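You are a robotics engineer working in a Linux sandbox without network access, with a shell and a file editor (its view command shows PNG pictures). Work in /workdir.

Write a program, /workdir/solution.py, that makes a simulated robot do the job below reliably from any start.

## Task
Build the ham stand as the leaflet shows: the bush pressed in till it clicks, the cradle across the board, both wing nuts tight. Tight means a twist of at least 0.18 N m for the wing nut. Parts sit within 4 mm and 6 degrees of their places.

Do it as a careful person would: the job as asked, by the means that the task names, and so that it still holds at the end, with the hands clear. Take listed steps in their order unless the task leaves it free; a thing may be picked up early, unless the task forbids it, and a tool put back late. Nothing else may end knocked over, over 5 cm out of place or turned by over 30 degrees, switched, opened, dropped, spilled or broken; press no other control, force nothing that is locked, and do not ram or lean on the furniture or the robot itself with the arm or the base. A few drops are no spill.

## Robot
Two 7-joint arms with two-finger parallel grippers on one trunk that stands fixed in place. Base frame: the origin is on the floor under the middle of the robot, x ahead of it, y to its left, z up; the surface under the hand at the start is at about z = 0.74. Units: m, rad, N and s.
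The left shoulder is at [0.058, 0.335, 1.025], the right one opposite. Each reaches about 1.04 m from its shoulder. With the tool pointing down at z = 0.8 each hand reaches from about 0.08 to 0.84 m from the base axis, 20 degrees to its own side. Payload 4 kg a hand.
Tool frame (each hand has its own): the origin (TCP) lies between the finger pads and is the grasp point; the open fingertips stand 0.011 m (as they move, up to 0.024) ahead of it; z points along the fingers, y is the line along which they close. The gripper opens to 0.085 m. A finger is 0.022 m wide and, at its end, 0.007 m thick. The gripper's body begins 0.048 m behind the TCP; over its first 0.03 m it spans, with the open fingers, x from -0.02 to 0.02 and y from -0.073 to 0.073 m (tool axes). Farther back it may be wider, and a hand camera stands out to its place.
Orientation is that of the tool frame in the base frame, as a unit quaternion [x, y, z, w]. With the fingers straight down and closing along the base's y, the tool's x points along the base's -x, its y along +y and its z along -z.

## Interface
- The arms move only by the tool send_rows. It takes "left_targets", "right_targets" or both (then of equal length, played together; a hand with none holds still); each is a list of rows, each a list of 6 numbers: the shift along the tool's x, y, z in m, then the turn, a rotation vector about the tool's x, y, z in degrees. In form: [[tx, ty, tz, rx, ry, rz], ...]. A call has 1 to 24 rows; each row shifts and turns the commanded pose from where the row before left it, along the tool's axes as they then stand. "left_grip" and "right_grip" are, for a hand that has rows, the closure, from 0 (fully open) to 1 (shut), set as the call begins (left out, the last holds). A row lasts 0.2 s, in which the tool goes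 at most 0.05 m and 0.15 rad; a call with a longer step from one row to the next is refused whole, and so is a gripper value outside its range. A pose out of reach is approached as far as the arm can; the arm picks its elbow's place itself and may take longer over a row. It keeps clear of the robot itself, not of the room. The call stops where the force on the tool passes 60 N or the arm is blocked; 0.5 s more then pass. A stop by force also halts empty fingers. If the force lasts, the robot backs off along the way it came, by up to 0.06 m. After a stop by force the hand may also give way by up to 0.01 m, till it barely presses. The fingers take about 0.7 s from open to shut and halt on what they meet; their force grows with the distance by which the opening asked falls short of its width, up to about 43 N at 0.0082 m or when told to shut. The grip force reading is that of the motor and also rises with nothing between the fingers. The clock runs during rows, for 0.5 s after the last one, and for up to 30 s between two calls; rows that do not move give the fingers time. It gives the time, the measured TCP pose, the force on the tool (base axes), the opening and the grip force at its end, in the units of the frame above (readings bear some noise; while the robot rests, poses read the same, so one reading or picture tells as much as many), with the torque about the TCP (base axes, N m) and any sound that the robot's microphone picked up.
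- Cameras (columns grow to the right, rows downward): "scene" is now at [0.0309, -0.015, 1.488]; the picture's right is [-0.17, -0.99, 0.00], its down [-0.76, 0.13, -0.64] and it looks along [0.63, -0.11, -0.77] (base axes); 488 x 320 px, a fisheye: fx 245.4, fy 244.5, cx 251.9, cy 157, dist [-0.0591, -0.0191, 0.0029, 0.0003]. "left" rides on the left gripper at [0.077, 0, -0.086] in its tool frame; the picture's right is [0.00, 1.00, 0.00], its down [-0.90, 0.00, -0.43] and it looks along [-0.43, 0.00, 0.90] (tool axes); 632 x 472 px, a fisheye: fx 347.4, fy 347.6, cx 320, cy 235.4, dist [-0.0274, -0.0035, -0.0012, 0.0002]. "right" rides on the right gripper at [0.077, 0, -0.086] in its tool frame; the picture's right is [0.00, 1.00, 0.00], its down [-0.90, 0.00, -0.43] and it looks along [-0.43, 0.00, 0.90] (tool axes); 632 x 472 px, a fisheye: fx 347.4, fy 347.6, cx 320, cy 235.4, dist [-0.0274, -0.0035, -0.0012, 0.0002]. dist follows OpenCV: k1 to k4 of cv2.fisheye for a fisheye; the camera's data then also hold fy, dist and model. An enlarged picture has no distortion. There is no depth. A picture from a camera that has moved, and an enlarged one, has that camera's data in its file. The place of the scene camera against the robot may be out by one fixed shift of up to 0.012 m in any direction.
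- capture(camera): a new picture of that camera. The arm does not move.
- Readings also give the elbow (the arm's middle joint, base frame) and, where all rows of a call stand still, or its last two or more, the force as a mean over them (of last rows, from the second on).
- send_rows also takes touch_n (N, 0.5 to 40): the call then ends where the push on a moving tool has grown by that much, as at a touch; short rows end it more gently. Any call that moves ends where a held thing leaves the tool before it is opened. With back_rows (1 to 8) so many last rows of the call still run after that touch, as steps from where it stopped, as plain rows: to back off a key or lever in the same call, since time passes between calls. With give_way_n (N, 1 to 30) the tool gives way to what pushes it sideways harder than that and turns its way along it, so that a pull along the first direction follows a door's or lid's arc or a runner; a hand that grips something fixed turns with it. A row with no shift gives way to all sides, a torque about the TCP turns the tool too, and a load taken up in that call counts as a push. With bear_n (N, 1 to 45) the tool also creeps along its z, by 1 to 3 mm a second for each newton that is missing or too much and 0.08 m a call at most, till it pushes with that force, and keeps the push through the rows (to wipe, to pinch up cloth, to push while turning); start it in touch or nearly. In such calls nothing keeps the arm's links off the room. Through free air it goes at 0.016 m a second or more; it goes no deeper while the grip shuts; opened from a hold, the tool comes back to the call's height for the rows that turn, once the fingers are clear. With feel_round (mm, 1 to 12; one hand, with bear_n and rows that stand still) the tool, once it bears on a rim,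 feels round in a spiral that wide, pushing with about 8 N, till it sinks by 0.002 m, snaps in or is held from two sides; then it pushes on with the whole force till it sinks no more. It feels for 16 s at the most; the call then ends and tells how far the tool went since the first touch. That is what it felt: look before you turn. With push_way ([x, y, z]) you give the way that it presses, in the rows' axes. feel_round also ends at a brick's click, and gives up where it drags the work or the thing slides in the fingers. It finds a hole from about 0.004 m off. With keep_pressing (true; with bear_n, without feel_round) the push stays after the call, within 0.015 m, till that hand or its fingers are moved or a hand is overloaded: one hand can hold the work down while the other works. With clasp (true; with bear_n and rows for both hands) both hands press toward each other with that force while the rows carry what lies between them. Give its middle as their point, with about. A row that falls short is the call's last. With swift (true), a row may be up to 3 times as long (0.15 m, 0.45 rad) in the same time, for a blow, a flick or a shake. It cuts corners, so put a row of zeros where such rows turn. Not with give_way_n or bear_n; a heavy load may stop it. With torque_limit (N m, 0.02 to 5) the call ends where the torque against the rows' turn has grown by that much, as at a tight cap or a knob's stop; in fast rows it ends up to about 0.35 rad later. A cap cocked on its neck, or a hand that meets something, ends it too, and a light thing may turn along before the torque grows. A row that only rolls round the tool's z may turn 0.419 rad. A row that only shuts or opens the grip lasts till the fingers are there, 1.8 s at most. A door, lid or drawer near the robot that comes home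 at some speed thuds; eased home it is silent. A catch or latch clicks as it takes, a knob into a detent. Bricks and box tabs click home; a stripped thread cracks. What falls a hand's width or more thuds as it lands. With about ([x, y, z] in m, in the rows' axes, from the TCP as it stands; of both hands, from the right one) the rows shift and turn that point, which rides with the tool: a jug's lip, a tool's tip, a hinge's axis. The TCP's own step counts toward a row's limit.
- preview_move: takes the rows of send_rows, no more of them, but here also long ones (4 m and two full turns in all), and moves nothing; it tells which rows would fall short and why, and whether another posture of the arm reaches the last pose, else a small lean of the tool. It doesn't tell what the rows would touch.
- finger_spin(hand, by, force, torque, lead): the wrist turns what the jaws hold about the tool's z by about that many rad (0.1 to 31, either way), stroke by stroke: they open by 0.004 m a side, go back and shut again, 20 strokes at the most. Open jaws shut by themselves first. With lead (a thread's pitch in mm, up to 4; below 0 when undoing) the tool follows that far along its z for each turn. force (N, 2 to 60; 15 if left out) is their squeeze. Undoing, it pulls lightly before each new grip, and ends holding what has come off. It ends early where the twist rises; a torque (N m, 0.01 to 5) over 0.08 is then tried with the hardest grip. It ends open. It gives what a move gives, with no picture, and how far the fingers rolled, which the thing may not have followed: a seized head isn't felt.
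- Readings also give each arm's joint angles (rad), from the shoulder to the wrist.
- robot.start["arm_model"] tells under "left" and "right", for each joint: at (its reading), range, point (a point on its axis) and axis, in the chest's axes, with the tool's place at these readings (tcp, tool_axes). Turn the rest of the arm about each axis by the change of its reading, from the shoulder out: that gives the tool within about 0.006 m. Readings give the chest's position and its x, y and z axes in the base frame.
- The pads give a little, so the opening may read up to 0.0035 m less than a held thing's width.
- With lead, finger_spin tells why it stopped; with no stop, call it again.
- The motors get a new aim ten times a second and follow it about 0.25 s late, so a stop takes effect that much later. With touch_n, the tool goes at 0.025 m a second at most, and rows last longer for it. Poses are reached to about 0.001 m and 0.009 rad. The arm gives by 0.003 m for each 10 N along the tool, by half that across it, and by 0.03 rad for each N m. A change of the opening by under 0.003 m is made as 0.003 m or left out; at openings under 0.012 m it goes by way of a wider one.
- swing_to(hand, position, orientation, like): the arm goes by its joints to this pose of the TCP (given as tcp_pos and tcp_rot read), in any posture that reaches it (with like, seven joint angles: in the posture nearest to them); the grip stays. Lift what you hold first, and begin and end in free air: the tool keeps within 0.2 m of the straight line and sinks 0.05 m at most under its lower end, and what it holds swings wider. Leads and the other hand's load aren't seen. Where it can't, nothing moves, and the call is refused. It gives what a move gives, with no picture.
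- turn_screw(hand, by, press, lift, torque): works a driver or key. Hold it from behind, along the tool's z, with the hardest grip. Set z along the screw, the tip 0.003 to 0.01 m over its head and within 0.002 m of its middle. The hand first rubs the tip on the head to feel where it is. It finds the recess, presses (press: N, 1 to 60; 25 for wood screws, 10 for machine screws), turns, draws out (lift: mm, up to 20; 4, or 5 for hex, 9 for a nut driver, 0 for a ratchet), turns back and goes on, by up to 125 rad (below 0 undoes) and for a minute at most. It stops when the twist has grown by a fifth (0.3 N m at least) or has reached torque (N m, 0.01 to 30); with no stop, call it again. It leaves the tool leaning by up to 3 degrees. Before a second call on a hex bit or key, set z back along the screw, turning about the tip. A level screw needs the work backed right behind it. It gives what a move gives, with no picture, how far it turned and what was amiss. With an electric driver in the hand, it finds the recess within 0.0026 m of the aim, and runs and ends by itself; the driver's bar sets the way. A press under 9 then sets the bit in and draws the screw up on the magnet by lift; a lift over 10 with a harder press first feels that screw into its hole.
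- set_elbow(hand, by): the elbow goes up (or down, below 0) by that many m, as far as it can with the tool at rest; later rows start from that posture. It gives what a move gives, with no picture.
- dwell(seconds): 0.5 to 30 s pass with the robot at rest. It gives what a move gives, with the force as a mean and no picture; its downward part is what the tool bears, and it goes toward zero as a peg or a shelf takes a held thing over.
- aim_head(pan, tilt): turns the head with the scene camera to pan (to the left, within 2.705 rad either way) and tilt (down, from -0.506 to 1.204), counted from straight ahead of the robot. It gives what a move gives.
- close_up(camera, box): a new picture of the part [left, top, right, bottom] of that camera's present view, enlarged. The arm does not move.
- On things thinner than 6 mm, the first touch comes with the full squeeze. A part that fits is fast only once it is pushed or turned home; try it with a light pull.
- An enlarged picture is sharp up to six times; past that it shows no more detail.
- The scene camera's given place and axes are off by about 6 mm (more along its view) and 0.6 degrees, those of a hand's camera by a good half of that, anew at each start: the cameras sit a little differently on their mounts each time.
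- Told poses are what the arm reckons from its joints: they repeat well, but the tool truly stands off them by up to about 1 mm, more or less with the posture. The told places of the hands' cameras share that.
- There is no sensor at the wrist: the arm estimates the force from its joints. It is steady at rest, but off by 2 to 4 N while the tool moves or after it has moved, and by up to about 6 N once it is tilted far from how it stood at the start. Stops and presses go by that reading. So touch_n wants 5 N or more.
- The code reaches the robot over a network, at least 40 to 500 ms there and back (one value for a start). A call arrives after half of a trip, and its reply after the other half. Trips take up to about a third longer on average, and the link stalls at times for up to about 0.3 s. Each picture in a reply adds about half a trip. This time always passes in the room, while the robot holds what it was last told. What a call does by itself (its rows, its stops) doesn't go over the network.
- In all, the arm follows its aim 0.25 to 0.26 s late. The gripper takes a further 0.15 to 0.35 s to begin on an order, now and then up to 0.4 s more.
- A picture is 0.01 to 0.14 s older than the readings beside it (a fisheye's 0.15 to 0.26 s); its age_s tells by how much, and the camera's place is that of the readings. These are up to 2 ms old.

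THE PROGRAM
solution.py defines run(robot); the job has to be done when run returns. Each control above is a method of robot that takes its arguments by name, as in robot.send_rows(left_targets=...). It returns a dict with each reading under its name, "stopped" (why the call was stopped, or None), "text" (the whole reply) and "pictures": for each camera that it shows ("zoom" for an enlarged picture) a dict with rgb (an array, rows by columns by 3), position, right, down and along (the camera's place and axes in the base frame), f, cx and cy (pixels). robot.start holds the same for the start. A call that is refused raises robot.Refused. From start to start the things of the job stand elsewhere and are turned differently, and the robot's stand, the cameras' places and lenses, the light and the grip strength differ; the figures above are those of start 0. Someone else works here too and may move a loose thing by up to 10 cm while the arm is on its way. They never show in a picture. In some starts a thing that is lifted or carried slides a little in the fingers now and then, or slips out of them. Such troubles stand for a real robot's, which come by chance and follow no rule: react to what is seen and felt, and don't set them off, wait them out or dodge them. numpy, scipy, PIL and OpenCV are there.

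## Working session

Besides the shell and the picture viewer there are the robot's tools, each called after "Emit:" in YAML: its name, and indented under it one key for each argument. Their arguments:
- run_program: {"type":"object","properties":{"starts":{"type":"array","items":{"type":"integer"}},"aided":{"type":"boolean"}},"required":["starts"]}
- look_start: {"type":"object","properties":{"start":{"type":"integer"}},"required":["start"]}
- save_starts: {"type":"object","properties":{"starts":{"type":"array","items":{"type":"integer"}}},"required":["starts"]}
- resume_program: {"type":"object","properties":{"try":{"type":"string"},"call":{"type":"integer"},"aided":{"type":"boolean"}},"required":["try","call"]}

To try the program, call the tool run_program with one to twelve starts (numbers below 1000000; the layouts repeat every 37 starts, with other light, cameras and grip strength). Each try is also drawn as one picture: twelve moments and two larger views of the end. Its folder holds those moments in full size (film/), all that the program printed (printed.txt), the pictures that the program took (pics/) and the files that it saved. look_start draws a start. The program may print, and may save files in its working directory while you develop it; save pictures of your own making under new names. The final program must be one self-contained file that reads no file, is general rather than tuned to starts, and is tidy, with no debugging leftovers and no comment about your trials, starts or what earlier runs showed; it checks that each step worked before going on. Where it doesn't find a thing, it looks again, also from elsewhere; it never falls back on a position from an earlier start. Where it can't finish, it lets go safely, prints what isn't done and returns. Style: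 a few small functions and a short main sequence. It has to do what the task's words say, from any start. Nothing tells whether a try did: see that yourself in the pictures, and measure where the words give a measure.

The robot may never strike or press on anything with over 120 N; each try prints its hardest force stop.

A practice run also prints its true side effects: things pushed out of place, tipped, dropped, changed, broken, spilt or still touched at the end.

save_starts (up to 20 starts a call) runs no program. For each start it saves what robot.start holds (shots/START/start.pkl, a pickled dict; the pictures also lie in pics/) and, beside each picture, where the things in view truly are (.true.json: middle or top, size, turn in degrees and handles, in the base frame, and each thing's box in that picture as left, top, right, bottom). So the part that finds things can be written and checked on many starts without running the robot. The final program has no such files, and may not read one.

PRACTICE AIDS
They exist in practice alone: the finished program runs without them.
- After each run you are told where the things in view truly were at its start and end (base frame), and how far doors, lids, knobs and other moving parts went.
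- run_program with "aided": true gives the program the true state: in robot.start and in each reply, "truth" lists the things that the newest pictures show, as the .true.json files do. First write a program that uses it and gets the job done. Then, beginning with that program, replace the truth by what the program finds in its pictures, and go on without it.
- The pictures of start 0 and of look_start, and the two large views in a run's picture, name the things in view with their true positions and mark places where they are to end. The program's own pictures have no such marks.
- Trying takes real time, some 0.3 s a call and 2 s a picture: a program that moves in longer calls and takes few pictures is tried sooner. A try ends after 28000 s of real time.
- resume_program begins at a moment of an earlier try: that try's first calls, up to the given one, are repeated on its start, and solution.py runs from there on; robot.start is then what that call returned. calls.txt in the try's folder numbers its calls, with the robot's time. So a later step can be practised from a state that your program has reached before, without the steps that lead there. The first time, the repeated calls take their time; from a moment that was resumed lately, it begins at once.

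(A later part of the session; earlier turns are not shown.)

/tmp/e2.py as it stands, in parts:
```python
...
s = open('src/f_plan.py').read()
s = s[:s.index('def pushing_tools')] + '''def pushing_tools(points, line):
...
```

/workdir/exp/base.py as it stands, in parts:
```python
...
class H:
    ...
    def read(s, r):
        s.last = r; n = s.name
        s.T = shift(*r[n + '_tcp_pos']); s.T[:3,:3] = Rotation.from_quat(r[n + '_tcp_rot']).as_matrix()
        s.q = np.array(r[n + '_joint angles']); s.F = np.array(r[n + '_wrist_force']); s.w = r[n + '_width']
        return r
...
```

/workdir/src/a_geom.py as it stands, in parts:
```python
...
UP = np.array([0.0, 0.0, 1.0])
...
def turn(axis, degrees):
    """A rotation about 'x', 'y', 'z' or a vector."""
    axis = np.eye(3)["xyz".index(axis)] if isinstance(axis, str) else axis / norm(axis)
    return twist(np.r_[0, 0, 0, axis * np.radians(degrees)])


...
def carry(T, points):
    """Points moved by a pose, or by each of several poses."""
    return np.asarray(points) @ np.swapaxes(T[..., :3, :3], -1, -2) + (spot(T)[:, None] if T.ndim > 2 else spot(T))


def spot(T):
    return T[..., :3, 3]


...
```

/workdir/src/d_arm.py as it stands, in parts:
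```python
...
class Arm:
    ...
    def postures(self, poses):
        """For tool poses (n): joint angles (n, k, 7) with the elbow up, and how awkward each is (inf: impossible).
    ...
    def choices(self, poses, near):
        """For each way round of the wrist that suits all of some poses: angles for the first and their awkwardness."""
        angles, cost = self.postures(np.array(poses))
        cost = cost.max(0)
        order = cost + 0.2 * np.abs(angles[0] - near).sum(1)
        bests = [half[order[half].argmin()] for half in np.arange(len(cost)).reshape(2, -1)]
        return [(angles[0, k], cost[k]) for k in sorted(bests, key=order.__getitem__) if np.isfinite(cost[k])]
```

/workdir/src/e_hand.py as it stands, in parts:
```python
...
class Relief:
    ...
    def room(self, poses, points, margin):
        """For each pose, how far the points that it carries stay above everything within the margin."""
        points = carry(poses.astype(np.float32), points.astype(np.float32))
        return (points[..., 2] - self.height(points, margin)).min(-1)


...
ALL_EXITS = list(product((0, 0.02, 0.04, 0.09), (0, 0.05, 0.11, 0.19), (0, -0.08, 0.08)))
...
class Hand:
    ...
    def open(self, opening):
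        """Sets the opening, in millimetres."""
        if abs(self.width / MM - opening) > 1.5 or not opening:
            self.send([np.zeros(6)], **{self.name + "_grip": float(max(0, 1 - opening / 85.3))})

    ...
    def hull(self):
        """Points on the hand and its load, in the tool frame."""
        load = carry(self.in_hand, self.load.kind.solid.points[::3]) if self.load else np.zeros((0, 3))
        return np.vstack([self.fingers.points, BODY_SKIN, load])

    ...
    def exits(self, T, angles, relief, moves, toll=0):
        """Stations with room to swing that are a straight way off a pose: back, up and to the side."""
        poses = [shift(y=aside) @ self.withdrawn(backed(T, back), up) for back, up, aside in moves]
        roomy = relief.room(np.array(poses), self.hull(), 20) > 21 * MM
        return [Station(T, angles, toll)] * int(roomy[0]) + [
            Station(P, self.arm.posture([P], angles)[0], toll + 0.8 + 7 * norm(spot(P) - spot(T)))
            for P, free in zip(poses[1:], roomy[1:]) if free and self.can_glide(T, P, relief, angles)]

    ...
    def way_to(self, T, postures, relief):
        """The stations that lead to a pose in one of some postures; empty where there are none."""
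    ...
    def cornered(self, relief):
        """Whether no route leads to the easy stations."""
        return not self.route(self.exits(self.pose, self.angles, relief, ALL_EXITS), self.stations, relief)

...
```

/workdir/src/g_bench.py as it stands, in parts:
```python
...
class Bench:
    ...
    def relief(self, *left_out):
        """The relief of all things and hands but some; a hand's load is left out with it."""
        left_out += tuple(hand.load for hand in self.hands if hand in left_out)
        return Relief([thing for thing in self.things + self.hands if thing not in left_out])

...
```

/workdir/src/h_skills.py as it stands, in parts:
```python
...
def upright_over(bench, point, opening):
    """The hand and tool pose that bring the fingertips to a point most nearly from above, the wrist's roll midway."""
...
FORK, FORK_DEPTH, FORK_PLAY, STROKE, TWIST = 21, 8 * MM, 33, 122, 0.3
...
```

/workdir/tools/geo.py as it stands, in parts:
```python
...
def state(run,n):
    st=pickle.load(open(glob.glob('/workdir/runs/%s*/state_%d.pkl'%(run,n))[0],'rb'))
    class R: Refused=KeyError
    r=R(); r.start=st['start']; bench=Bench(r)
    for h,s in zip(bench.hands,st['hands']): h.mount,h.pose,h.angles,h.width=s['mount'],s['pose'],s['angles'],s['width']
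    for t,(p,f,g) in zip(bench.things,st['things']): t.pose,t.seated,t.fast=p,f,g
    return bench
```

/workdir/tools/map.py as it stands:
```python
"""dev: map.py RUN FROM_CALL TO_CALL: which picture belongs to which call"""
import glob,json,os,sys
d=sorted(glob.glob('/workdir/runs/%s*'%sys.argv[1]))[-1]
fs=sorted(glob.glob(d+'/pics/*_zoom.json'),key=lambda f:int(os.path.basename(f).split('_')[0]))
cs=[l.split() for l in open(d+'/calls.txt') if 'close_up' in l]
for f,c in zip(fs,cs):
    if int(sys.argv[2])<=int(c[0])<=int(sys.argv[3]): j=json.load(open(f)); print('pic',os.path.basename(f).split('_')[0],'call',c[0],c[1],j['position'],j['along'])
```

```bash
cd /workdir; for s in 34 15 23; do echo "== $s"; grep -n "TROUBLE\|DETOUR\|STAGED\|DONE\|Traceback\|START\|STOP\|noway\|\] plan" runs/077_start$s/log.txt | cut -c1-170; done
```

```text
== 34
1:[0 0s] START 34
151:[114 211s] plan dish right 56 221 True 2.08 15.00 15.00
166:[150 278s] plan bush right 30 293 True 2.83 0.00 0.00
188:[194 379s] plan cradle right 22 601 False 12.11 10.59 60.00
194:[203 399s] plan cradle right 3 1035 True 11.44 32.81 56.77
211:[240 469s] plan upright left 56 224 True 4.69 0.02 90.00
232:[281 557s] plan upright left 56 220 False 12.49 15.02 75.00
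245:[305 627s] plan upright left 16 548 True 3.03 44.94 45.00
250:[319 654s] STAGED slide (4, True)
252:[322 671s] TROUBLE the upright was held up on its way down
260:[338 708s] plan upright left 16 548 True 2.64 44.97 45.00
271:[360 748s] TROUBLE once: the board is not where it was
275:[367 759s] TROUBLE the board is not where it was
289:[392 809s] plan upright left 16 549 True 2.73 44.96 45.00
307:[430 883s] plan brace right 58 1030 True 19.61 0.00 90.00
328:[473 969s] DETOUR saddle 11.79 False
340:[500 1031s] DETOUR saddle 2.50 True
350:[526 1081s] DETOUR done [-0.01 -0.   -1.  ] [ 0.55 -0.04  0.77]
351:[526 1081s] TROUBLE staged fall
365:[545 1124s] plan saddle right 50 75 False 12.21 45.00 45.00
369:[554 1141s] TROUBLE the saddle is not where it was
385:[570 1187s] plan saddle right 50 86 False 12.24 45.00 45.00
397:[596 1239s] plan saddle left 50 111 True 4.73 75.35 15.00
421:[639 1325s] plan sleeve left 15 319 True 3.03 15.00 15.00
441:[682 1411s] plan sleeve left 15 295 True 1.00 0.01 0.00
459:[720 1475s] plan bar right 22 5 False 13.16 0.00 0.00
468:[742 1518s] plan bar left 22 28 True 4.19 14.56 15.00
491:[782 1586s] plan wing nut right 11 489 False 17.61 17.00 0.00
506:[808 1648s] plan wing nut right 37 834 True 4.86 15.24 75.00
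515:[816 1660s] plan wing nut right 37 698 True 6.16 0.30 90.00
551:[889 1825s]    STOP send_rows stopped in row 6 (left hand): the torque grew by the amount asked; the commanded pose is now the measured one
572:[951 1969s]    STOP send_rows stopped in row 19 (left hand): the torque grew by the amount asked; the commanded pose is now the measured one
577:[965 1998s]    STOP send_rows stopped in row 6 (left hand): the torque grew by the amount asked; the commanded pose is now the measured one
579:[966 1999s]    STOP send_rows stopped in row 2 (left hand): the held thing left the tool; the commanded pose is now the measured one
581:[973 2008s]    STOP send_rows stopped in row 6 (left hand): the torque grew by the amount asked; the commanded pose is now the measured one
583:[974 2009s]    STOP send_rows stopped in row 3 (left hand): the held thing left the tool; the commanded pose is now the measured one
587:[982 2016s] plan wing nut right 11 489 False 17.41 17.00 0.00
598:[1003 2073s] plan wing nut right 37 816 True 5.61 0.08 90.00
607:[1011 2085s] plan wing nut right 37 1195 True 6.19 0.30 90.00
642:[1079 2239s]    STOP send_rows stopped in row 5 (left hand): the torque grew by the amount asked; the commanded pose is now the measured one
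665:[1147 2400s]    STOP send_rows stopped in row 15 (left hand): the torque grew by the amount asked; the commanded pose is now the measured one
667:[1148 2401s]    STOP send_rows stopped in row 3 (left hand): the held thing left the tool; the commanded pose is now the measured one
669:[1155 2409s]    STOP send_rows stopped in row 6 (left hand): the torque grew by the amount asked; the commanded pose is now the measured one
671:[1156 2410s]    STOP send_rows stopped in row 2 (left hand): the held thing left the tool; the commanded pose is now the measured one
690:[1194 2471s] plan cradle right 22 232 True 0.89 15.10 15.00
718:[1251 2571s] DONE []
== 15
1:[0 0s] START 15
167:[122 268s] DETOUR dish 15.56 False
174:[142 327s] DETOUR dish 9.28 True
185:[166 387s] DETOUR done [ 0. -0. -1.] [0.58 0.03 0.76]
186:[166 387s] TROUBLE staged fall
200:[184 425s] plan dish right 56 36 False 16.48 15.00 75.00
205:[192 446s] TROUBLE the dish is not where it was
219:[209 487s] plan dish left 56 376 False 20.75 0.00 90.00
232:[233 548s] plan dish right 56 261 True 5.97 45.41 45.00
251:[274 632s] plan bush right 30 316 True 4.14 15.00 15.00
276:[322 750s] plan cradle right 22 623 False 11.36 60.00 60.00
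285:[347 813s] plan cradle right 22 232 True 0.94 15.13 15.00
302:[385 889s] DETOUR upright 12.52 False
324:[412 960s] DETOUR upright 2.99 True
335:[441 1030s] DETOUR done [-0.01  1.   -0.  ] [0.57 0.15 0.77]
336:[441 1030s] TROUBLE staged fall
358:[458 1091s] plan upright right 16 545 False 10.55 30.00 60.00
369:[478 1148s] plan upright left 56 215 True 2.83 45.19 45.00
387:[518 1232s] plan upright left 56 224 False 12.50 0.01 90.00
399:[540 1290s] plan upright left 16 548 True 3.01 44.95 45.00
420:[585 1386s] plan brace right 58 1043 True 20.56 14.99 90.00
444:[631 1493s] plan saddle left 50 465 True 5.76 30.01 30.00
466:[673 1587s] plan sleeve left 15 319 True 3.12 15.00 15.00
486:[716 1674s] plan sleeve left 15 295 True 1.15 0.00 0.00
506:[757 1760s] plan bar right 22 205 False 14.08 0.00 0.00
514:[778 1812s] plan bar left 22 28 True 4.47 14.65 15.00
537:[818 1889s] plan wing nut right 37 834 True 5.63 15.00 75.00
546:[828 1911s] plan wing nut right 37 698 True 6.28 0.30 90.00
595:[942 2222s]    STOP send_rows stopped in row 6 (left hand): the torque grew by the amount asked; the commanded pose is now the measured one
602:[962 2271s]    STOP send_rows stopped in row 18 (left hand): the torque grew by the amount asked; the commanded pose is now the measured one
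604:[963 2273s]    STOP send_rows stopped in row 3 (left hand): the held thing left the tool; the commanded pose is now the measured one
606:[970 2284s]    STOP send_rows stopped in row 6 (left hand): the torque grew by the amount asked; the commanded pose is now the measured one
608:[971 2286s]    STOP send_rows stopped in row 3 (left hand): the held thing left the tool; the commanded pose is now the measured one
612:[979 2295s] plan wing nut right 19 432 False 17.12 0.00 0.00
627:[1002 2359s] plan wing nut right 37 960 True 5.45 0.23 90.00
636:[1011 2387s] plan wing nut left 37 585 True 6.36 0.30 90.00
692:[1143 2724s]    STOP send_rows stopped in row 20 (left hand): the torque grew by the amount asked; the commanded pose is now the measured one
694:[1144 2726s]    STOP send_rows stopped in row 3 (left hand): the held thing left the tool; the commanded pose is now the measured one
696:[1151 2740s]    STOP send_rows stopped in row 6 (left hand): the torque grew by the amount asked; the commanded pose is now the measured one
710:[1176 2788s] DONE []
== 23
1:[0 0s] START 23
133:[110 210s] plan dish right 56 186 True 1.49 0.01 0.00
148:[145 282s] plan bush right 30 293 True 2.94 0.00 0.00
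173:[190 385s] plan cradle right 22 209 True 0.55 0.03 0.00
190:[227 448s] plan upright left 56 32 True 7.19 0.01 90.00
201:[244 488s] STAGED slide (3, True)
218:[274 544s] plan upright left 56 220 False 12.43 14.98 75.00
228:[290 592s] STAGED slide (4, False)
233:[299 613s] plan upright left 16 496 True 3.08 15.21 15.00
253:[340 701s] plan brace right 79 585 False 13.42 30.00 60.00
266:[366 774s] plan brace left 12 293 True 1.42 0.14 0.00
286:[406 859s] DETOUR saddle 22.25 False
295:[431 926s] DETOUR saddle 12.67 True
303:[455 979s] DETOUR done [-0.  1.  0.] [ 0.49 -0.03  0.76]
304:[455 979s] TROUBLE staged fall
318:[473 1026s] plan saddle right 26 1200 False 23.05 60.00 30.00
327:[495 1082s] plan saddle left 50 111 True 4.50 74.98 15.00
359:[550 1197s] plan sleeve left 15 271 True 1.04 15.00 15.00
379:[591 1291s] plan sleeve left 15 295 True 0.55 0.01 0.00
396:[628 1360s] plan bar right 22 5 False 11.09 0.00 0.00
403:[650 1410s] plan bar left 22 5 True 2.78 0.17 0.00
426:[690 1484s] plan wing nut left 15 277 True 3.74 45.00 45.00
451:[735 1595s] noway 2
452:[735 1595s] TROUBLE the right arm finds no free way
454:[735 1595s] noway 2
455:[735 1595s] TROUBLE the right arm finds no free way
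457:[735 1595s] noway 2
458:[735 1595s] TROUBLE the right arm finds no free way
460:[735 1595s] noway 2
461:[735 1595s] TROUBLE the right arm finds no free way
463:[735 1595s] noway 2
464:[735 1595s] TROUBLE the right arm finds no free way
466:[735 1595s] noway 2
467:[735 1595s] TROUBLE the right arm finds no free way
469:[735 1595s] noway 2
470:[735 1595s] TROUBLE the right arm finds no free way
472:[735 1595s] noway 2
473:[735 1595s] TROUBLE the right arm finds no free way
475:[735 1595s] noway 2
476:[735 1595s] TROUBLE the right arm finds no free way
478:[735 1595s] noway 2
479:[735 1595s] TROUBLE the right arm finds no free way
481:[735 1595s] noway 2
482:[735 1595s] TROUBLE the right arm finds no free way
484:[735 1595s] noway 2
485:[735 1595s] TROUBLE the right arm finds no free way
490:[740 1646s] DONE ['wing nut', 'wing nut']
```

```bash
cd /workdir; sed -n 243,306p runs/077_start34/log.txt | cut -c1-230; echo; sed -n 424,490p runs/077_start23/log.txt | cut -c1-230; ls runs/077_start23/state*
```

```text
[301 620s] v107 load upright match 0.80 moved [-0.04  0.32 -0.63] [-2.4  -0.11 -0.02] at [523.6 -46.8 774.9]
[305 627s] STATE upright ['713', '585'] cpu 151
[305 627s] plan upright left 16 548 True 3.03 44.94 45.00
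[307 630s] swing left [-0.45  1.11 -0.58  1.76 -1.05  0.9   2.59] [ 0.4   0.37 -1.1   1.56  1.12  1.43  1.49]
[315 646s] v108 measure upright match 0.85 moved [ 0.72 -1.43  3.17] [ 0.1  -0.06  0.23] at [525.7 -41.1 741.6]
[315 646s] v109 measure upright match 0.82 moved [ 0.7  -1.43  3.24] [-0.01 -0.    0.22] at [525.7 -41.1 741.7]
[318 653s] gripped 16.00 16 [-0.62  0.07  0.73 -0.09 -0.28 -0.18] [ 1.1 -2.  -1.4]
[319 654s] STAGED slide (4, True)
[319 654s] swing left [ 0.55  0.83 -0.74  1.87  1.68  1.13  0.84] [-0.26  0.79  0.    1.14 -0.76  1.5  -1.14]
[322 671s] TROUBLE the upright was held up on its way down
[325 673s] v110 load upright match 0.99 moved [  0.17  -1.65 -30.32] [ 0.9   0.18 -0.  ] at [632.  241.7 911.3]
[330 695s] vantage right 5.95 [ 0.   -0.2   0.14] [ 0.   -0.74 -0.67]
[330 695s] swing left [-0.02  0.97 -0.12  1.09 -0.61  1.5  -0.93] [-0.27  0.15  0.    1.57  0.    1.42 -1.3 ]
[331 699s] swing right [-0.24  0.15  0.04  1.57 -0.    1.42 -0.77] [ 0.15  0.45 -0.    1.56 -0.81  1.15 -1.37]
[338 708s] v111 measure upright match 0.86 moved [  1.52  -0.41 -10.82] [0.27 0.23 0.27] at [526.7  28.9 740.8]
[338 708s] v112 measure upright match 0.70 moved [  1.77   0.13 -11.34] [-0.02  0.04 -0.03] at [526.9  29.4 740.2]
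[338 708s] STATE upright ['713', '568'] cpu 158
[338 708s] plan upright left 16 548 True 2.64 44.97 45.00
[338 708s] swing right [ 0.13  0.58 -0.01  1.31 -0.77  1.24 -1.45] [-0.27  0.15 -0.    1.57 -0.    1.42 -0.78]
[339 715s] swing left [-0.23  0.15  0.05  1.57 -0.01  1.43 -1.28] [ 0.05  0.96  0.    1.1  -0.68  1.53 -0.91]
[347 724s] v113 measure upright match 0.89 moved [-0.71 -0.07  0.28] [-0.02  0.06  0.24] at [525.9  28.8 741. ]
[347 724s] v114 measure upright match 0.84 moved [-0.67 -0.13  0.27] [0.01 0.05 0.37] at [525.9  28.8 741. ]
[349 730s] gripped 16.00 16 [ 0.26  0.35  0.62  0.06 -0.03  0.2 ] [-1.4 -2.2  0. ]
[353 735s] v115 load upright match 1.00 moved [ -0.33   1.58 -29.51] [-2.34  0.88 -0.03] at [627.8 202.4 756.6]
[353 735s] vantage right 8.92 [-0.13 -0.15  0.14] [-0.48 -0.57 -0.67]
[353 735s] swing right [-0.24  0.15  0.05  1.57 -0.01  1.42 -0.76] [ 1.07  0.77  0.63  1.64 -1.53  0.5  -1.71]
[360 748s] v116 load upright match 0.95 moved [0.86 1.37 6.17] [ 0.71 -0.02 -0.35] at [628.6 205.3 762.7]
[360 748s] v117 board board match 0.31 moved [ 6.63  5.59 -0.  ] [ 0.   -0.01  1.69] at [681.1  75.5 767. ]
[360 748s] TROUBLE once: the board is not where it was
[360 748s] vantage right 7.93 [ 0.   -0.2   0.14] [ 0.   -0.74 -0.67]
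[367 759s] v118 load upright match 0.87 moved [0.59 1.31 6.98] [-0.06 -0.07  0.19] at [628.4 205.1 763.2]
[367 759s] v119 board board match 0.31 moved [10.34  3.99  0.09] [ 0.   -0.    2.05] at [684.8  73.9 767.1]
[367 759s] TROUBLE the board is not where it was
[370 764s] v120 load upright match 0.92 moved [ 0.1  -0.26  2.79] [-1.56  0.04  0.08] at [628.  201.  759.2]
[370 764s] swing right [ 0.52  1.1   0.48  0.75 -1.2   1.29 -1.57] [ 0.66  0.32  1.26  1.57 -0.31  1.48 -0.95]
[376 782s] swing left [ 0.06  0.87 -0.02  1.15 -0.64  1.49 -0.95] [-0.27  0.15  0.    1.57  0.    1.42 -1.3 ]
[380 787s] v121 big board match 0.75 moved [0. 0. 0.] [-0.  0. -0.] at [708.4  69.4 769.4]
[380 787s] vantage left 0.37 [0.  0.  0.3] [0.92 0.33 0.22]
[381 790s] swing left [-0.26  0.15  0.03  1.57 -0.01  1.42 -1.29] [ 0.52  0.8   0.    0.93  0.18  1.27 -0.91]
[384 794s] v122 flat board match 0.67 moved [-14.63   3.    -0.  ] [0.   0.   0.06] at [696.   72.6 767. ]
[384 794s] vantage right 5.83 [ 0.08 -0.21  0.09] [ 0.2  -0.55 -0.81]
[384 794s] swing left [ 0.52  0.81  0.    0.93  0.18  1.27 -0.91] [-0.27  0.15  0.    1.57  0.    1.42 -1.3 ]
[385 799s] swing right [ 0.68  0.26  1.24  1.59 -0.24  1.46 -1.  ] [ 0.04  0.8  -0.    1.21 -0.88  1.55 -1.05]
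[392 809s] v123 measure upright match 0.89 moved [4.58 3.38 2.49] [0.12 0.68 0.81] at [530.7  31.8 740.9]
[392 809s] v124 measure upright match 0.72 moved [4.68 3.45 2.61] [ 0.02 -0.02  0.65] at [530.8  31.9 741. ]
[392 809s] STATE upright ['713', '553'] cpu 173
[392 809s] plan upright left 16 549 True 2.73 44.96 45.00
[392 809s] swing right [ 0.07  0.94 -0.01  0.88 -0.88  1.64 -1.21] [-0.27  0.15 -0.    1.57 -0.    1.42 -0.78]
[394 817s] swing left [-0.24  0.15  0.05  1.57 -0.01  1.42 -1.28] [ 0.04  0.95  0.    1.1  -0.69  1.52  2.23]
[402 834s] v125 measure upright match 0.87 moved [ 0.3   1.35 -1.1 ] [ 0.02  0.07 -0.41] at [530.9  33.2 739.8]
[402 834s] v126 measure upright match 0.62 moved [ 0.48  1.75 -1.21] [-0.03  0.04 -0.48] at [531.   33.4 739.7]
[405 843s] gripped 16.00 16 [ 0.84  0.81  1.17 -0.25  0.14  0.05] [ 0.5 -2.8 -2. ]
[409 848s] v127 load upright match 0.97 moved [-0.02 -0.32  0.04] [-0.12  0.04  0.05] at [670.6 211.7 786.9]
[409 848s] vantage right 6.63 [-0.07 -0.18  0.14] [-0.25 -0.7  -0.67]
[409 848s] swing right [-0.24  0.14  0.04  1.57 -0.01  1.42 -0.77] [ 0.49  0.82 -0.    1.28 -0.86  0.64 -1.8 ]
[416 860s] v128 load upright match 0.87 moved [ 0.68 -0.88  2.05] [-0.15  0.01  0.04] at [671.3 210.5 789. ]
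[416 860s] v129 board board match 0.94 moved [ 1.26  1.5  -0.55] [ 0.02  0.01 -0.28] at [697.2  74.1 766.5]
[417 865s] poise [ 0.4  -0.68  0.49  0.12 -0.08  0.03]
[418 866s] poise [-0.04  0.32 -0.42  0.15 -0.05  0.11]
[419 868s] peck [0. 0. 0.] [ 0.54  0.49  8.38  0.15 -0.05  0.11] [-0.8 -3.8 -1.9] None
[420 869s] slide [ 0.34  0.47  4.48  0.15 -0.05  0.11] [ 0.4 -3.3 -0.6] None
[421 870s] down [ 0.66  0.12  0.45 -0.29 -0.06 -0.07] [-1.6 -2.9  3.6] None
[429 880s] v130 seated upright match 0.87 moved [ 0.21 -0.22  0.07] [ 0.22 -0.19 -0.39] at [673.  213.5 750.6]
[430 883s] STATE brace ['713', '553'] cpu 182

[690 1484s] v143 seated bar match 0.93 moved [ 0.29  0.57 -0.86] [ 0.17 -0.01  0.2 ] at [624.7 204.2 971.1]
[690 1484s] STATE wing nut ['797', '559'] cpu 199
[690 1484s] plan wing nut left 15 277 True 3.74 45.00 45.00
[690 1484s] swing right [ 0.16  0.96 -0.01  0.97 -1.25  1.29  1.86] [-0.27  0.15 -0.    1.57 -0.    1.42  2.36]
[692 1493s] swing left [ 0.22  0.68 -0.01  0.91  0.01  1.55 -0.23] [ 0.65  0.62  0.    1.25 -0.81  0.94  1.35]
[700 1509s] v144 measure wing nut match 0.94 moved [-1.49  2.05 -2.2 ] [ 0.   -0.    0.18] at [ 478.  -260.   743.6]
[703 1516s] gripped 14.80 15 [ 0.33  0.92  0.96  0.06 -0.18 -0.17] [-0.6 -1.2 -1.1]
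[704 1517s] swing left [ 0.56  1.01 -0.26  1.41 -1.05  0.47  1.86] [ 0.3   0.15  0.    1.94 -1.5  -0.45  2.  ]
[705 1523s] swing left [ 0.33  0.15  0.04  1.94 -1.51 -0.44  2.01] [ 0.31  0.8  -0.58  1.08 -1.99 -1.63  1.22]
[708 1531s] v145 load wing nut match 0.97 moved [0.07 0.11 0.37] [-0.19  0.17 -0.09] at [ 671.1  205.9 1009.8]
[708 1531s] vantage right 10.27 [-0.22 -0.13  0.16] [ 0.48 -0.7   0.53]
[708 1531s] swing right [-0.26  0.15  0.03  1.57 -0.01  1.42  2.37] [ 0.3   0.15 -0.    1.94  0.    1.3   2.  ]
[709 1537s] swing right [ 0.23  0.15 -0.09  1.94  0.01  1.3   1.98] [ 1.19  0.23 -0.    2.05 -1.49 -0.78  0.04]
[717 1553s] v146 load wing nut match 0.73 moved [ 1.53 -0.81  2.04] [-0.15  0.13 -0.21] at [ 672.6  205.1 1011.8]
[717 1553s] v147 bearer upright match 0.79 moved [-0.06 -0.75 -0.75] [ 0.21 -0.19  0.06] at [666.9 204.9 751.3]
[717 1553s] span 0.00 [[-1.67 -3.3   0.28]]
[718 1557s] poise [ 0.69  0.39  0.08  0.14 -0.19  0.12]
[719 1559s] poise [ 0.74  0.3   0.48  0.14 -0.19  0.12]
[720 1561s] poise [-0.02 -0.38 -0.42  0.14 -0.19  0.12]
[721 1563s] peck [0. 0. 0.] [-0.61 -0.19 -0.54  0.32 -0.3   0.04] [ 1.   0.5 -1.3] None
[722 1564s] down [-0.88 -0.09 -0.61  0.3  -0.11  0.11] [0.5 0.8 3.6] None
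[730 1574s] v148 seated wing nut match 0.94 moved [ 0.07  1.19 -0.17] [-0.38 -0.45 -0.86] at [669.2 203.4 976.9]
[730 1574s] STATE wing nut ['797', '573'] cpu 206
[730 1574s] ease right [ 1.15  0.43 -0.01  2.   -1.31 -0.79 -0.18] [0.48 0.1  1.04] 6
[730 1574s] swing right [ 1.15  0.43 -0.01  2.   -1.31 -0.79 -0.18] [ 1.17  0.43 -0.    2.   -1.32 -0.79 -0.18]
[731 1576s] wriggle right [ 1.15  0.43 -0.01  2.   -1.31 -0.79 -0.18] [0.48 0.1  1.04] [-2.61 -2.57 -2.52]
[733 1585s] wriggle right [ 1.19  0.66 -0.03  1.76 -1.55 -0.82  0.07] [0.48 0.16 0.96] [-2.78 -2.75 -2.69]
[735 1595s] noway 2
[735 1595s] TROUBLE the right arm finds no free way
[735 1595s] STATE wing nut ['797', '573'] cpu 217
[735 1595s] noway 2
[735 1595s] TROUBLE the right arm finds no free way
[735 1595s] STATE wing nut ['797', '573'] cpu 221
[735 1595s] noway 2
[735 1595s] TROUBLE the right arm finds no free way
[735 1595s] STATE wing nut ['797', '573'] cpu 225
[735 1595s] noway 2
[735 1595s] TROUBLE the right arm finds no free way
[735 1595s] STATE wing nut ['797', '573'] cpu 229
[735 1595s] noway 2
[735 1595s] TROUBLE the right arm finds no free way
[735 1595s] STATE wing nut ['797', '573'] cpu 232
[735 1595s] noway 2
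[735 1595s] TROUBLE the right arm finds no free way
[735 1595s] STATE wing nut ['797', '573'] cpu 236
[735 1595s] noway 2
[735 1595s] TROUBLE the right arm finds no free way
[735 1595s] STATE wing nut ['797', '573'] cpu 240
[735 1595s] noway 2
[735 1595s] TROUBLE the right arm finds no free way
[735 1595s] STATE wing nut ['797', '573'] cpu 244
[735 1595s] noway 2
[735 1595s] TROUBLE the right arm finds no free way
[735 1595s] STATE wing nut ['797', '573'] cpu 248
[735 1595s] noway 2
[735 1595s] TROUBLE the right arm finds no free way
[735 1595s] STATE wing nut ['797', '573'] cpu 252
[735 1595s] noway 2
[735 1595s] TROUBLE the right arm finds no free way
[735 1595s] STATE wing nut ['797', '573'] cpu 255
[735 1595s] noway 2
[735 1595s] TROUBLE the right arm finds no free way
[736 1626s] swing left [ 0.59  0.74 -0.11  1.01 -2.29 -1.55  1.33] [ 0.3   0.15  0.    1.94 -1.5  -0.45  2.  ]
[737 1631s] swing left [ 0.26  0.15 -0.05  1.94 -1.48 -0.46  1.98] [-0.27  0.15  0.    1.57  0.    1.42  0.27]
[738 1637s] swing right [ 1.31  0.59 -0.04  1.74 -1.44 -0.92 -0.11] [ 0.3   0.15 -0.    1.94  0.    0.6   0.  ]
[739 1643s] swing right [ 0.33  0.15  0.04  1.94 -0.02  0.6   0.02] [-0.27  0.15 -0.    1.57 -0.    1.42  0.27]
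[740 1646s] DONE ['wing nut', 'wing nut']
runs/077_start23/state_110.pkl
runs/077_start23/state_145.pkl
runs/077_start23/state_182.pkl
runs/077_start23/state_190.pkl
runs/077_start23/state_227.pkl
runs/077_start23/state_274.pkl
runs/077_start23/state_299.pkl
runs/077_start23/state_340.pkl
runs/077_start23/state_366.pkl
runs/077_start23/state_473.pkl
runs/077_start23/state_495.pkl
runs/077_start23/state_550.pkl
runs/077_start23/state_591.pkl
runs/077_start23/state_628.pkl
runs/077_start23/state_650.pkl
runs/077_start23/state_690.pkl
runs/077_start23/state_730.pkl
runs/077_start23/state_735.pkl
```

```bash
cd /workdir; sed -n 316,362p runs/077_start34/calls.txt | tr '\n' ';'; python3 tools/map.py 077_start34 305 368
```

```text
316 648.2 s send_rows;317 651.1 s send_rows;318 652.6 s send_rows;319 653.9 s send_rows;320 662.2 s swing_to;321 669.0 s send_rows;322 670.7 s send_rows;323 671.6 s send_rows;324 672.8 s dwell;325 673.0 s close_up;326 685.2 s send_rows;327 689.5 s send_rows;328 690.8 s send_rows;329 692.3 s send_rows;330 695.1 s send_rows;331 699.0 s swing_to;332 702.4 s swing_to;333 703.7 s send_rows;334 704.9 s dwell;335 705.1 s close_up;336 707.2 s send_rows;337 708.4 s dwell;338 708.7 s close_up;339 715.2 s swing_to;340 718.2 s swing_to;341 719.4 s send_rows;342 720.5 s send_rows;343 721.8 s dwell;344 722.0 s close_up;345 723.2 s send_rows;346 724.4 s dwell;347 724.6 s close_up;348 728.7 s send_rows;349 730.0 s send_rows;350 731.3 s send_rows;351 733.5 s send_rows;352 734.7 s dwell;353 734.9 s close_up;354 742.0 s swing_to;355 743.5 s send_rows;356 744.7 s dwell;357 745.0 s close_up;358 746.9 s send_rows;359 748.2 s dwell;360 748.4 s close_up;361 753.5 s send_rows;362 754.9 s send_rows;pic 355 call 312 642.9 [0.3516, 0.0029, 0.8821] [0.9413, 0.0046, -0.3374]
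pic 358 call 315 645.8 [0.3517, -0.0836, 0.8813] [0.9438, -0.0042, -0.3306]
pic 369 call 325 673.0 [0.6327, 0.3787, 0.9988] [-0.0017, -0.9444, -0.3289]
pic 379 call 335 705.1 [0.462, -0.1663, 1.0612] [0.0041, 0.9261, -0.3773]
pic 383 call 338 708.7 [0.5839, -0.166, 1.0619] [0.0013, 0.9238, -0.383]
pic 389 call 344 722.0 [0.576, 0.2005, 0.8842] [-0.4667, -0.8186, -0.3348]
pic 392 call 347 724.6 [0.6126, 0.179, 0.874] [-0.4671, -0.8185, -0.3345]
pic 398 call 353 734.9 [0.632, 0.3435, 0.8829] [-0.0085, -0.9431, -0.3325]
pic 403 call 357 745.0 [0.4573, 0.0927, 0.9303] [0.5934, 0.7093, -0.3805]
pic 406 call 360 748.4 [0.5514, 0.0151, 0.9296] [0.5928, 0.7085, -0.3831]
pic 410 call 364 756.4 [0.569, 0.0078, 0.9296] [0.0036, 0.9219, -0.3874]
pic 413 call 367 759.6 [0.6918, 0.0087, 0.929] [0.0033, 0.9263, -0.3767]
```

```bash
cd /workdir; cat > /tmp/t23.py <<'E'
exec(open('/workdir/tools/mock.py').read().split("if __name__")[0])
def trace(*a): print('   ',*a)
b=state('077_start23',int(sys.argv[1])); L,Rr=b.hands
for h in b.hands: print(h.name,spot(h.pose),h.pose[:3,2],h.pose[:3,0],h.angles,h.width)
rel=b.relief(Rr)
print('room',[rel.room(Rr.pose[None],Rr.hull(),m) for m in (0,3,9,20)])
ex=Rr.exits(Rr.pose,Rr.angles,rel,ALL_EXITS); print(len(ex),[spot(e.pose) for e in ex])
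print('cornered',Rr.cornered(rel), 'without left',Rr.cornered(b.relief(Rr,L)))
poses = np.array([Rr.home @ turn("z", yaw) for yaw in range(0, 360, 30)])
angles, cost = Rr.arm.postures(poses)
T=poses[(cost + np.abs(angles - Rr.angles).max(2)).min(1).argmin()]
P=Rr.arm.choices([T],Rr.angles); print(P)
print('way',[s.angles for s in Rr.way_to(T,P,rel)])
print('room at home',rel.room(T[None],Rr.hull(),20))
print(upright_over(b,carry(b.parts[10].pose,FORK_DEPTH*UP),FORK)[0].name)
E
python3 /tmp/t23.py 735; python3 /tmp/t23.py 730; python3 - <<'E'
import cv2,numpy as np
a=[cv2.resize(cv2.imread('/workdir/runs/077_start34/v%d_load.jpg'%n),None,fx=.7,fy=.7) for n in (110,115,116)]
cv2.imwrite('/workdir/view/a.png',np.hstack(a))
E
cat runs/077_start23/calls.txt | sed -n 722,742p | tr '\n' ';'
```

```text
left [0.647 0.166 1.034] [ 0.361  0.609 -0.706] [0.351 0.612 0.708] [ 0.59   0.757 -0.099  1.07  -2.292 -1.494  1.278] 0.0249
right [0.438 0.217 1.046] [ 0.877  0.318 -0.361] [ 0.471 -0.717  0.514] [ 1.309  0.592 -0.038  1.744 -1.44  -0.92  -0.108] 0.0851
room [array([0.255], dtype=float32), array([0.255], dtype=float32), array([0.255], dtype=float32), array([0.255], dtype=float32)]
48 [array([0.438, 0.217, 1.046]), array([0.438, 0.138, 1.046]), array([0.438, 0.297, 1.046]), array([0.438, 0.217, 1.096]), array([0.438, 0.138, 1.096]), array([0.438, 0.297, 1.096]), array([0.438, 0.217, 1.156]), array([0.438, 0.138, 1.156]), array([0.438, 0.297, 1.156]), array([0.438, 0.217, 1.236]), array([0.438, 0.138, 1.236]), array([0.438, 0.297, 1.236]), array([0.42 , 0.211, 1.053]), array([0.42 , 0.131, 1.053]), array([0.42 , 0.291, 1.053]), array([0.42 , 0.211, 1.103]), array([0.42 , 0.131, 1.103]), array([0.42 , 0.291, 1.103]), array([0.42 , 0.211, 1.163]), array([0.42 , 0.131, 1.163]), array([0.42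 , 0.291, 1.163]), array([0.42 , 0.211, 1.243]), array([0.42 , 0.131, 1.243]), array([0.42 , 0.291, 1.243]), array([0.403, 0.205, 1.06 ]), array([0.403, 0.125, 1.06 ]), array([0.403, 0.285, 1.06 ]), array([0.403, 0.205, 1.11 ]), array([0.403, 0.125, 1.11 ]), array([0.403, 0.285, 1.11 ]), array([0.403, 0.205, 1.17 ]), array([0.403, 0.125, 1.17 ]), array([0.403, 0.285, 1.17 ]), array([0.403, 0.205, 1.25 ]), array([0.403, 0.125, 1.25 ]), array([0.403, 0.285, 1.25 ]), array([0.359, 0.189, 1.078]), array([0.359, 0.109, 1.078]), array([0.359, 0.269, 1.078]), array([0.359, 0.189, 1.128]), array([0.359, 0.109, 1.128]), array([0.359, 0.269, 1.128]), array([0.359, 0.189, 1.188]), array([0.359, 0.109, 1.188]), array([0.359, 0.269, 1.188]), array([0.359, 0.189, 1.268]), array([0.359, 0.109, 1.268]), array([0.359, 0.269, 1.268])]
cornered False without left False
[(array([-0.271,  0.15 , -0.   ,  1.57 , -0.   ,  1.422,  0.27 ]), np.float64(0.0)), (array([ 0.721,  0.579,  1.67 ,  1.57 ,  2.565, -1.626, -2.209]), np.float64(1.3725079454847964))]
way []
room at home [0.322]
left
left [0.647 0.166 1.034] [ 0.361  0.609 -0.706] [0.351 0.612 0.708] [ 0.59   0.757 -0.099  1.07  -2.292 -1.494  1.278] 0.0249
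right [0.477 0.104 1.036] [ 0.864  0.273 -0.423] [ 0.481 -0.699  0.53 ] [ 1.154  0.433 -0.012  2.005 -1.312 -0.791 -0.183] 0.0851
room [array([0.248], dtype=float32), array([0.248], dtype=float32), array([0.248], dtype=float32), array([0.248], dtype=float32)]
35 [array([0.477, 0.104, 1.036]), array([0.477, 0.184, 1.036]), array([0.477, 0.104, 1.086]), array([0.477, 0.184, 1.086]), array([0.477, 0.104, 1.146]), array([0.477, 0.184, 1.146]), array([0.477, 0.104, 1.226]), array([0.477, 0.184, 1.226]), array([0.46 , 0.099, 1.044]), array([0.46 , 0.179, 1.044]), array([0.46 , 0.099, 1.094]), array([0.46 , 0.179, 1.094]), array([0.46 , 0.099, 1.154]), array([0.46 , 0.179, 1.154]), array([0.46 , 0.099, 1.234]), array([0.46 , 0.179, 1.234]), array([0.442, 0.093, 1.053]), array([0.442, 0.173, 1.053]), array([0.442, 0.093, 1.103]), array([0.442, 0.013, 1.103]), array([0.442, 0.173, 1.103]), array([0.442, 0.093, 1.163]), array([0.442, 0.013, 1.163]), array([0.442, 0.173, 1.163]), array([0.442, 0.093, 1.243]), array([0.442, 0.173, 1.243]), array([0.399, 0.08 , 1.074]), array([0.399, 0.16 , 1.074]), array([0.399, 0.08 , 1.124]), array([ 0.399, -0.   ,  1.124]), array([0.399, 0.16 , 1.124]), array([0.399, 0.08 , 1.184]), array([0.399, 0.16 , 1.184]), array([0.399, 0.08 , 1.264]), array([0.399, 0.16 , 1.264])]
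cornered True without left False
[(array([-0.271,  0.15 , -0.   ,  1.57 , -0.   ,  1.422,  0.27 ]), np.float64(0.0)), (array([ 0.721,  0.579,  1.67 ,  1.57 ,  2.565, -1.626, -2.209]), np.float64(1.3725079454847964))]
way []
room at home [0.322]
left
722 1564.1 s send_rows;723 1566.0 s send_rows;724 1567.6 s send_rows;725 1568.8 s send_rows;726 1570.2 s dwell;727 1570.7 s close_up;728 1572.8 s send_rows;729 1574.2 s dwell;730 1574.6 s close_up;731 1576.5 s swing_to;732 1580.7 s preview_move;733 1585.3 s send_rows;734 1589.5 s preview_move;735 1594.9 s send_rows;736 1626.4 s send_rows;737 1630.7 s swing_to;738 1637.2 s swing_to;739 1642.8 s swing_to;740 1646.3 s swing_to;
```

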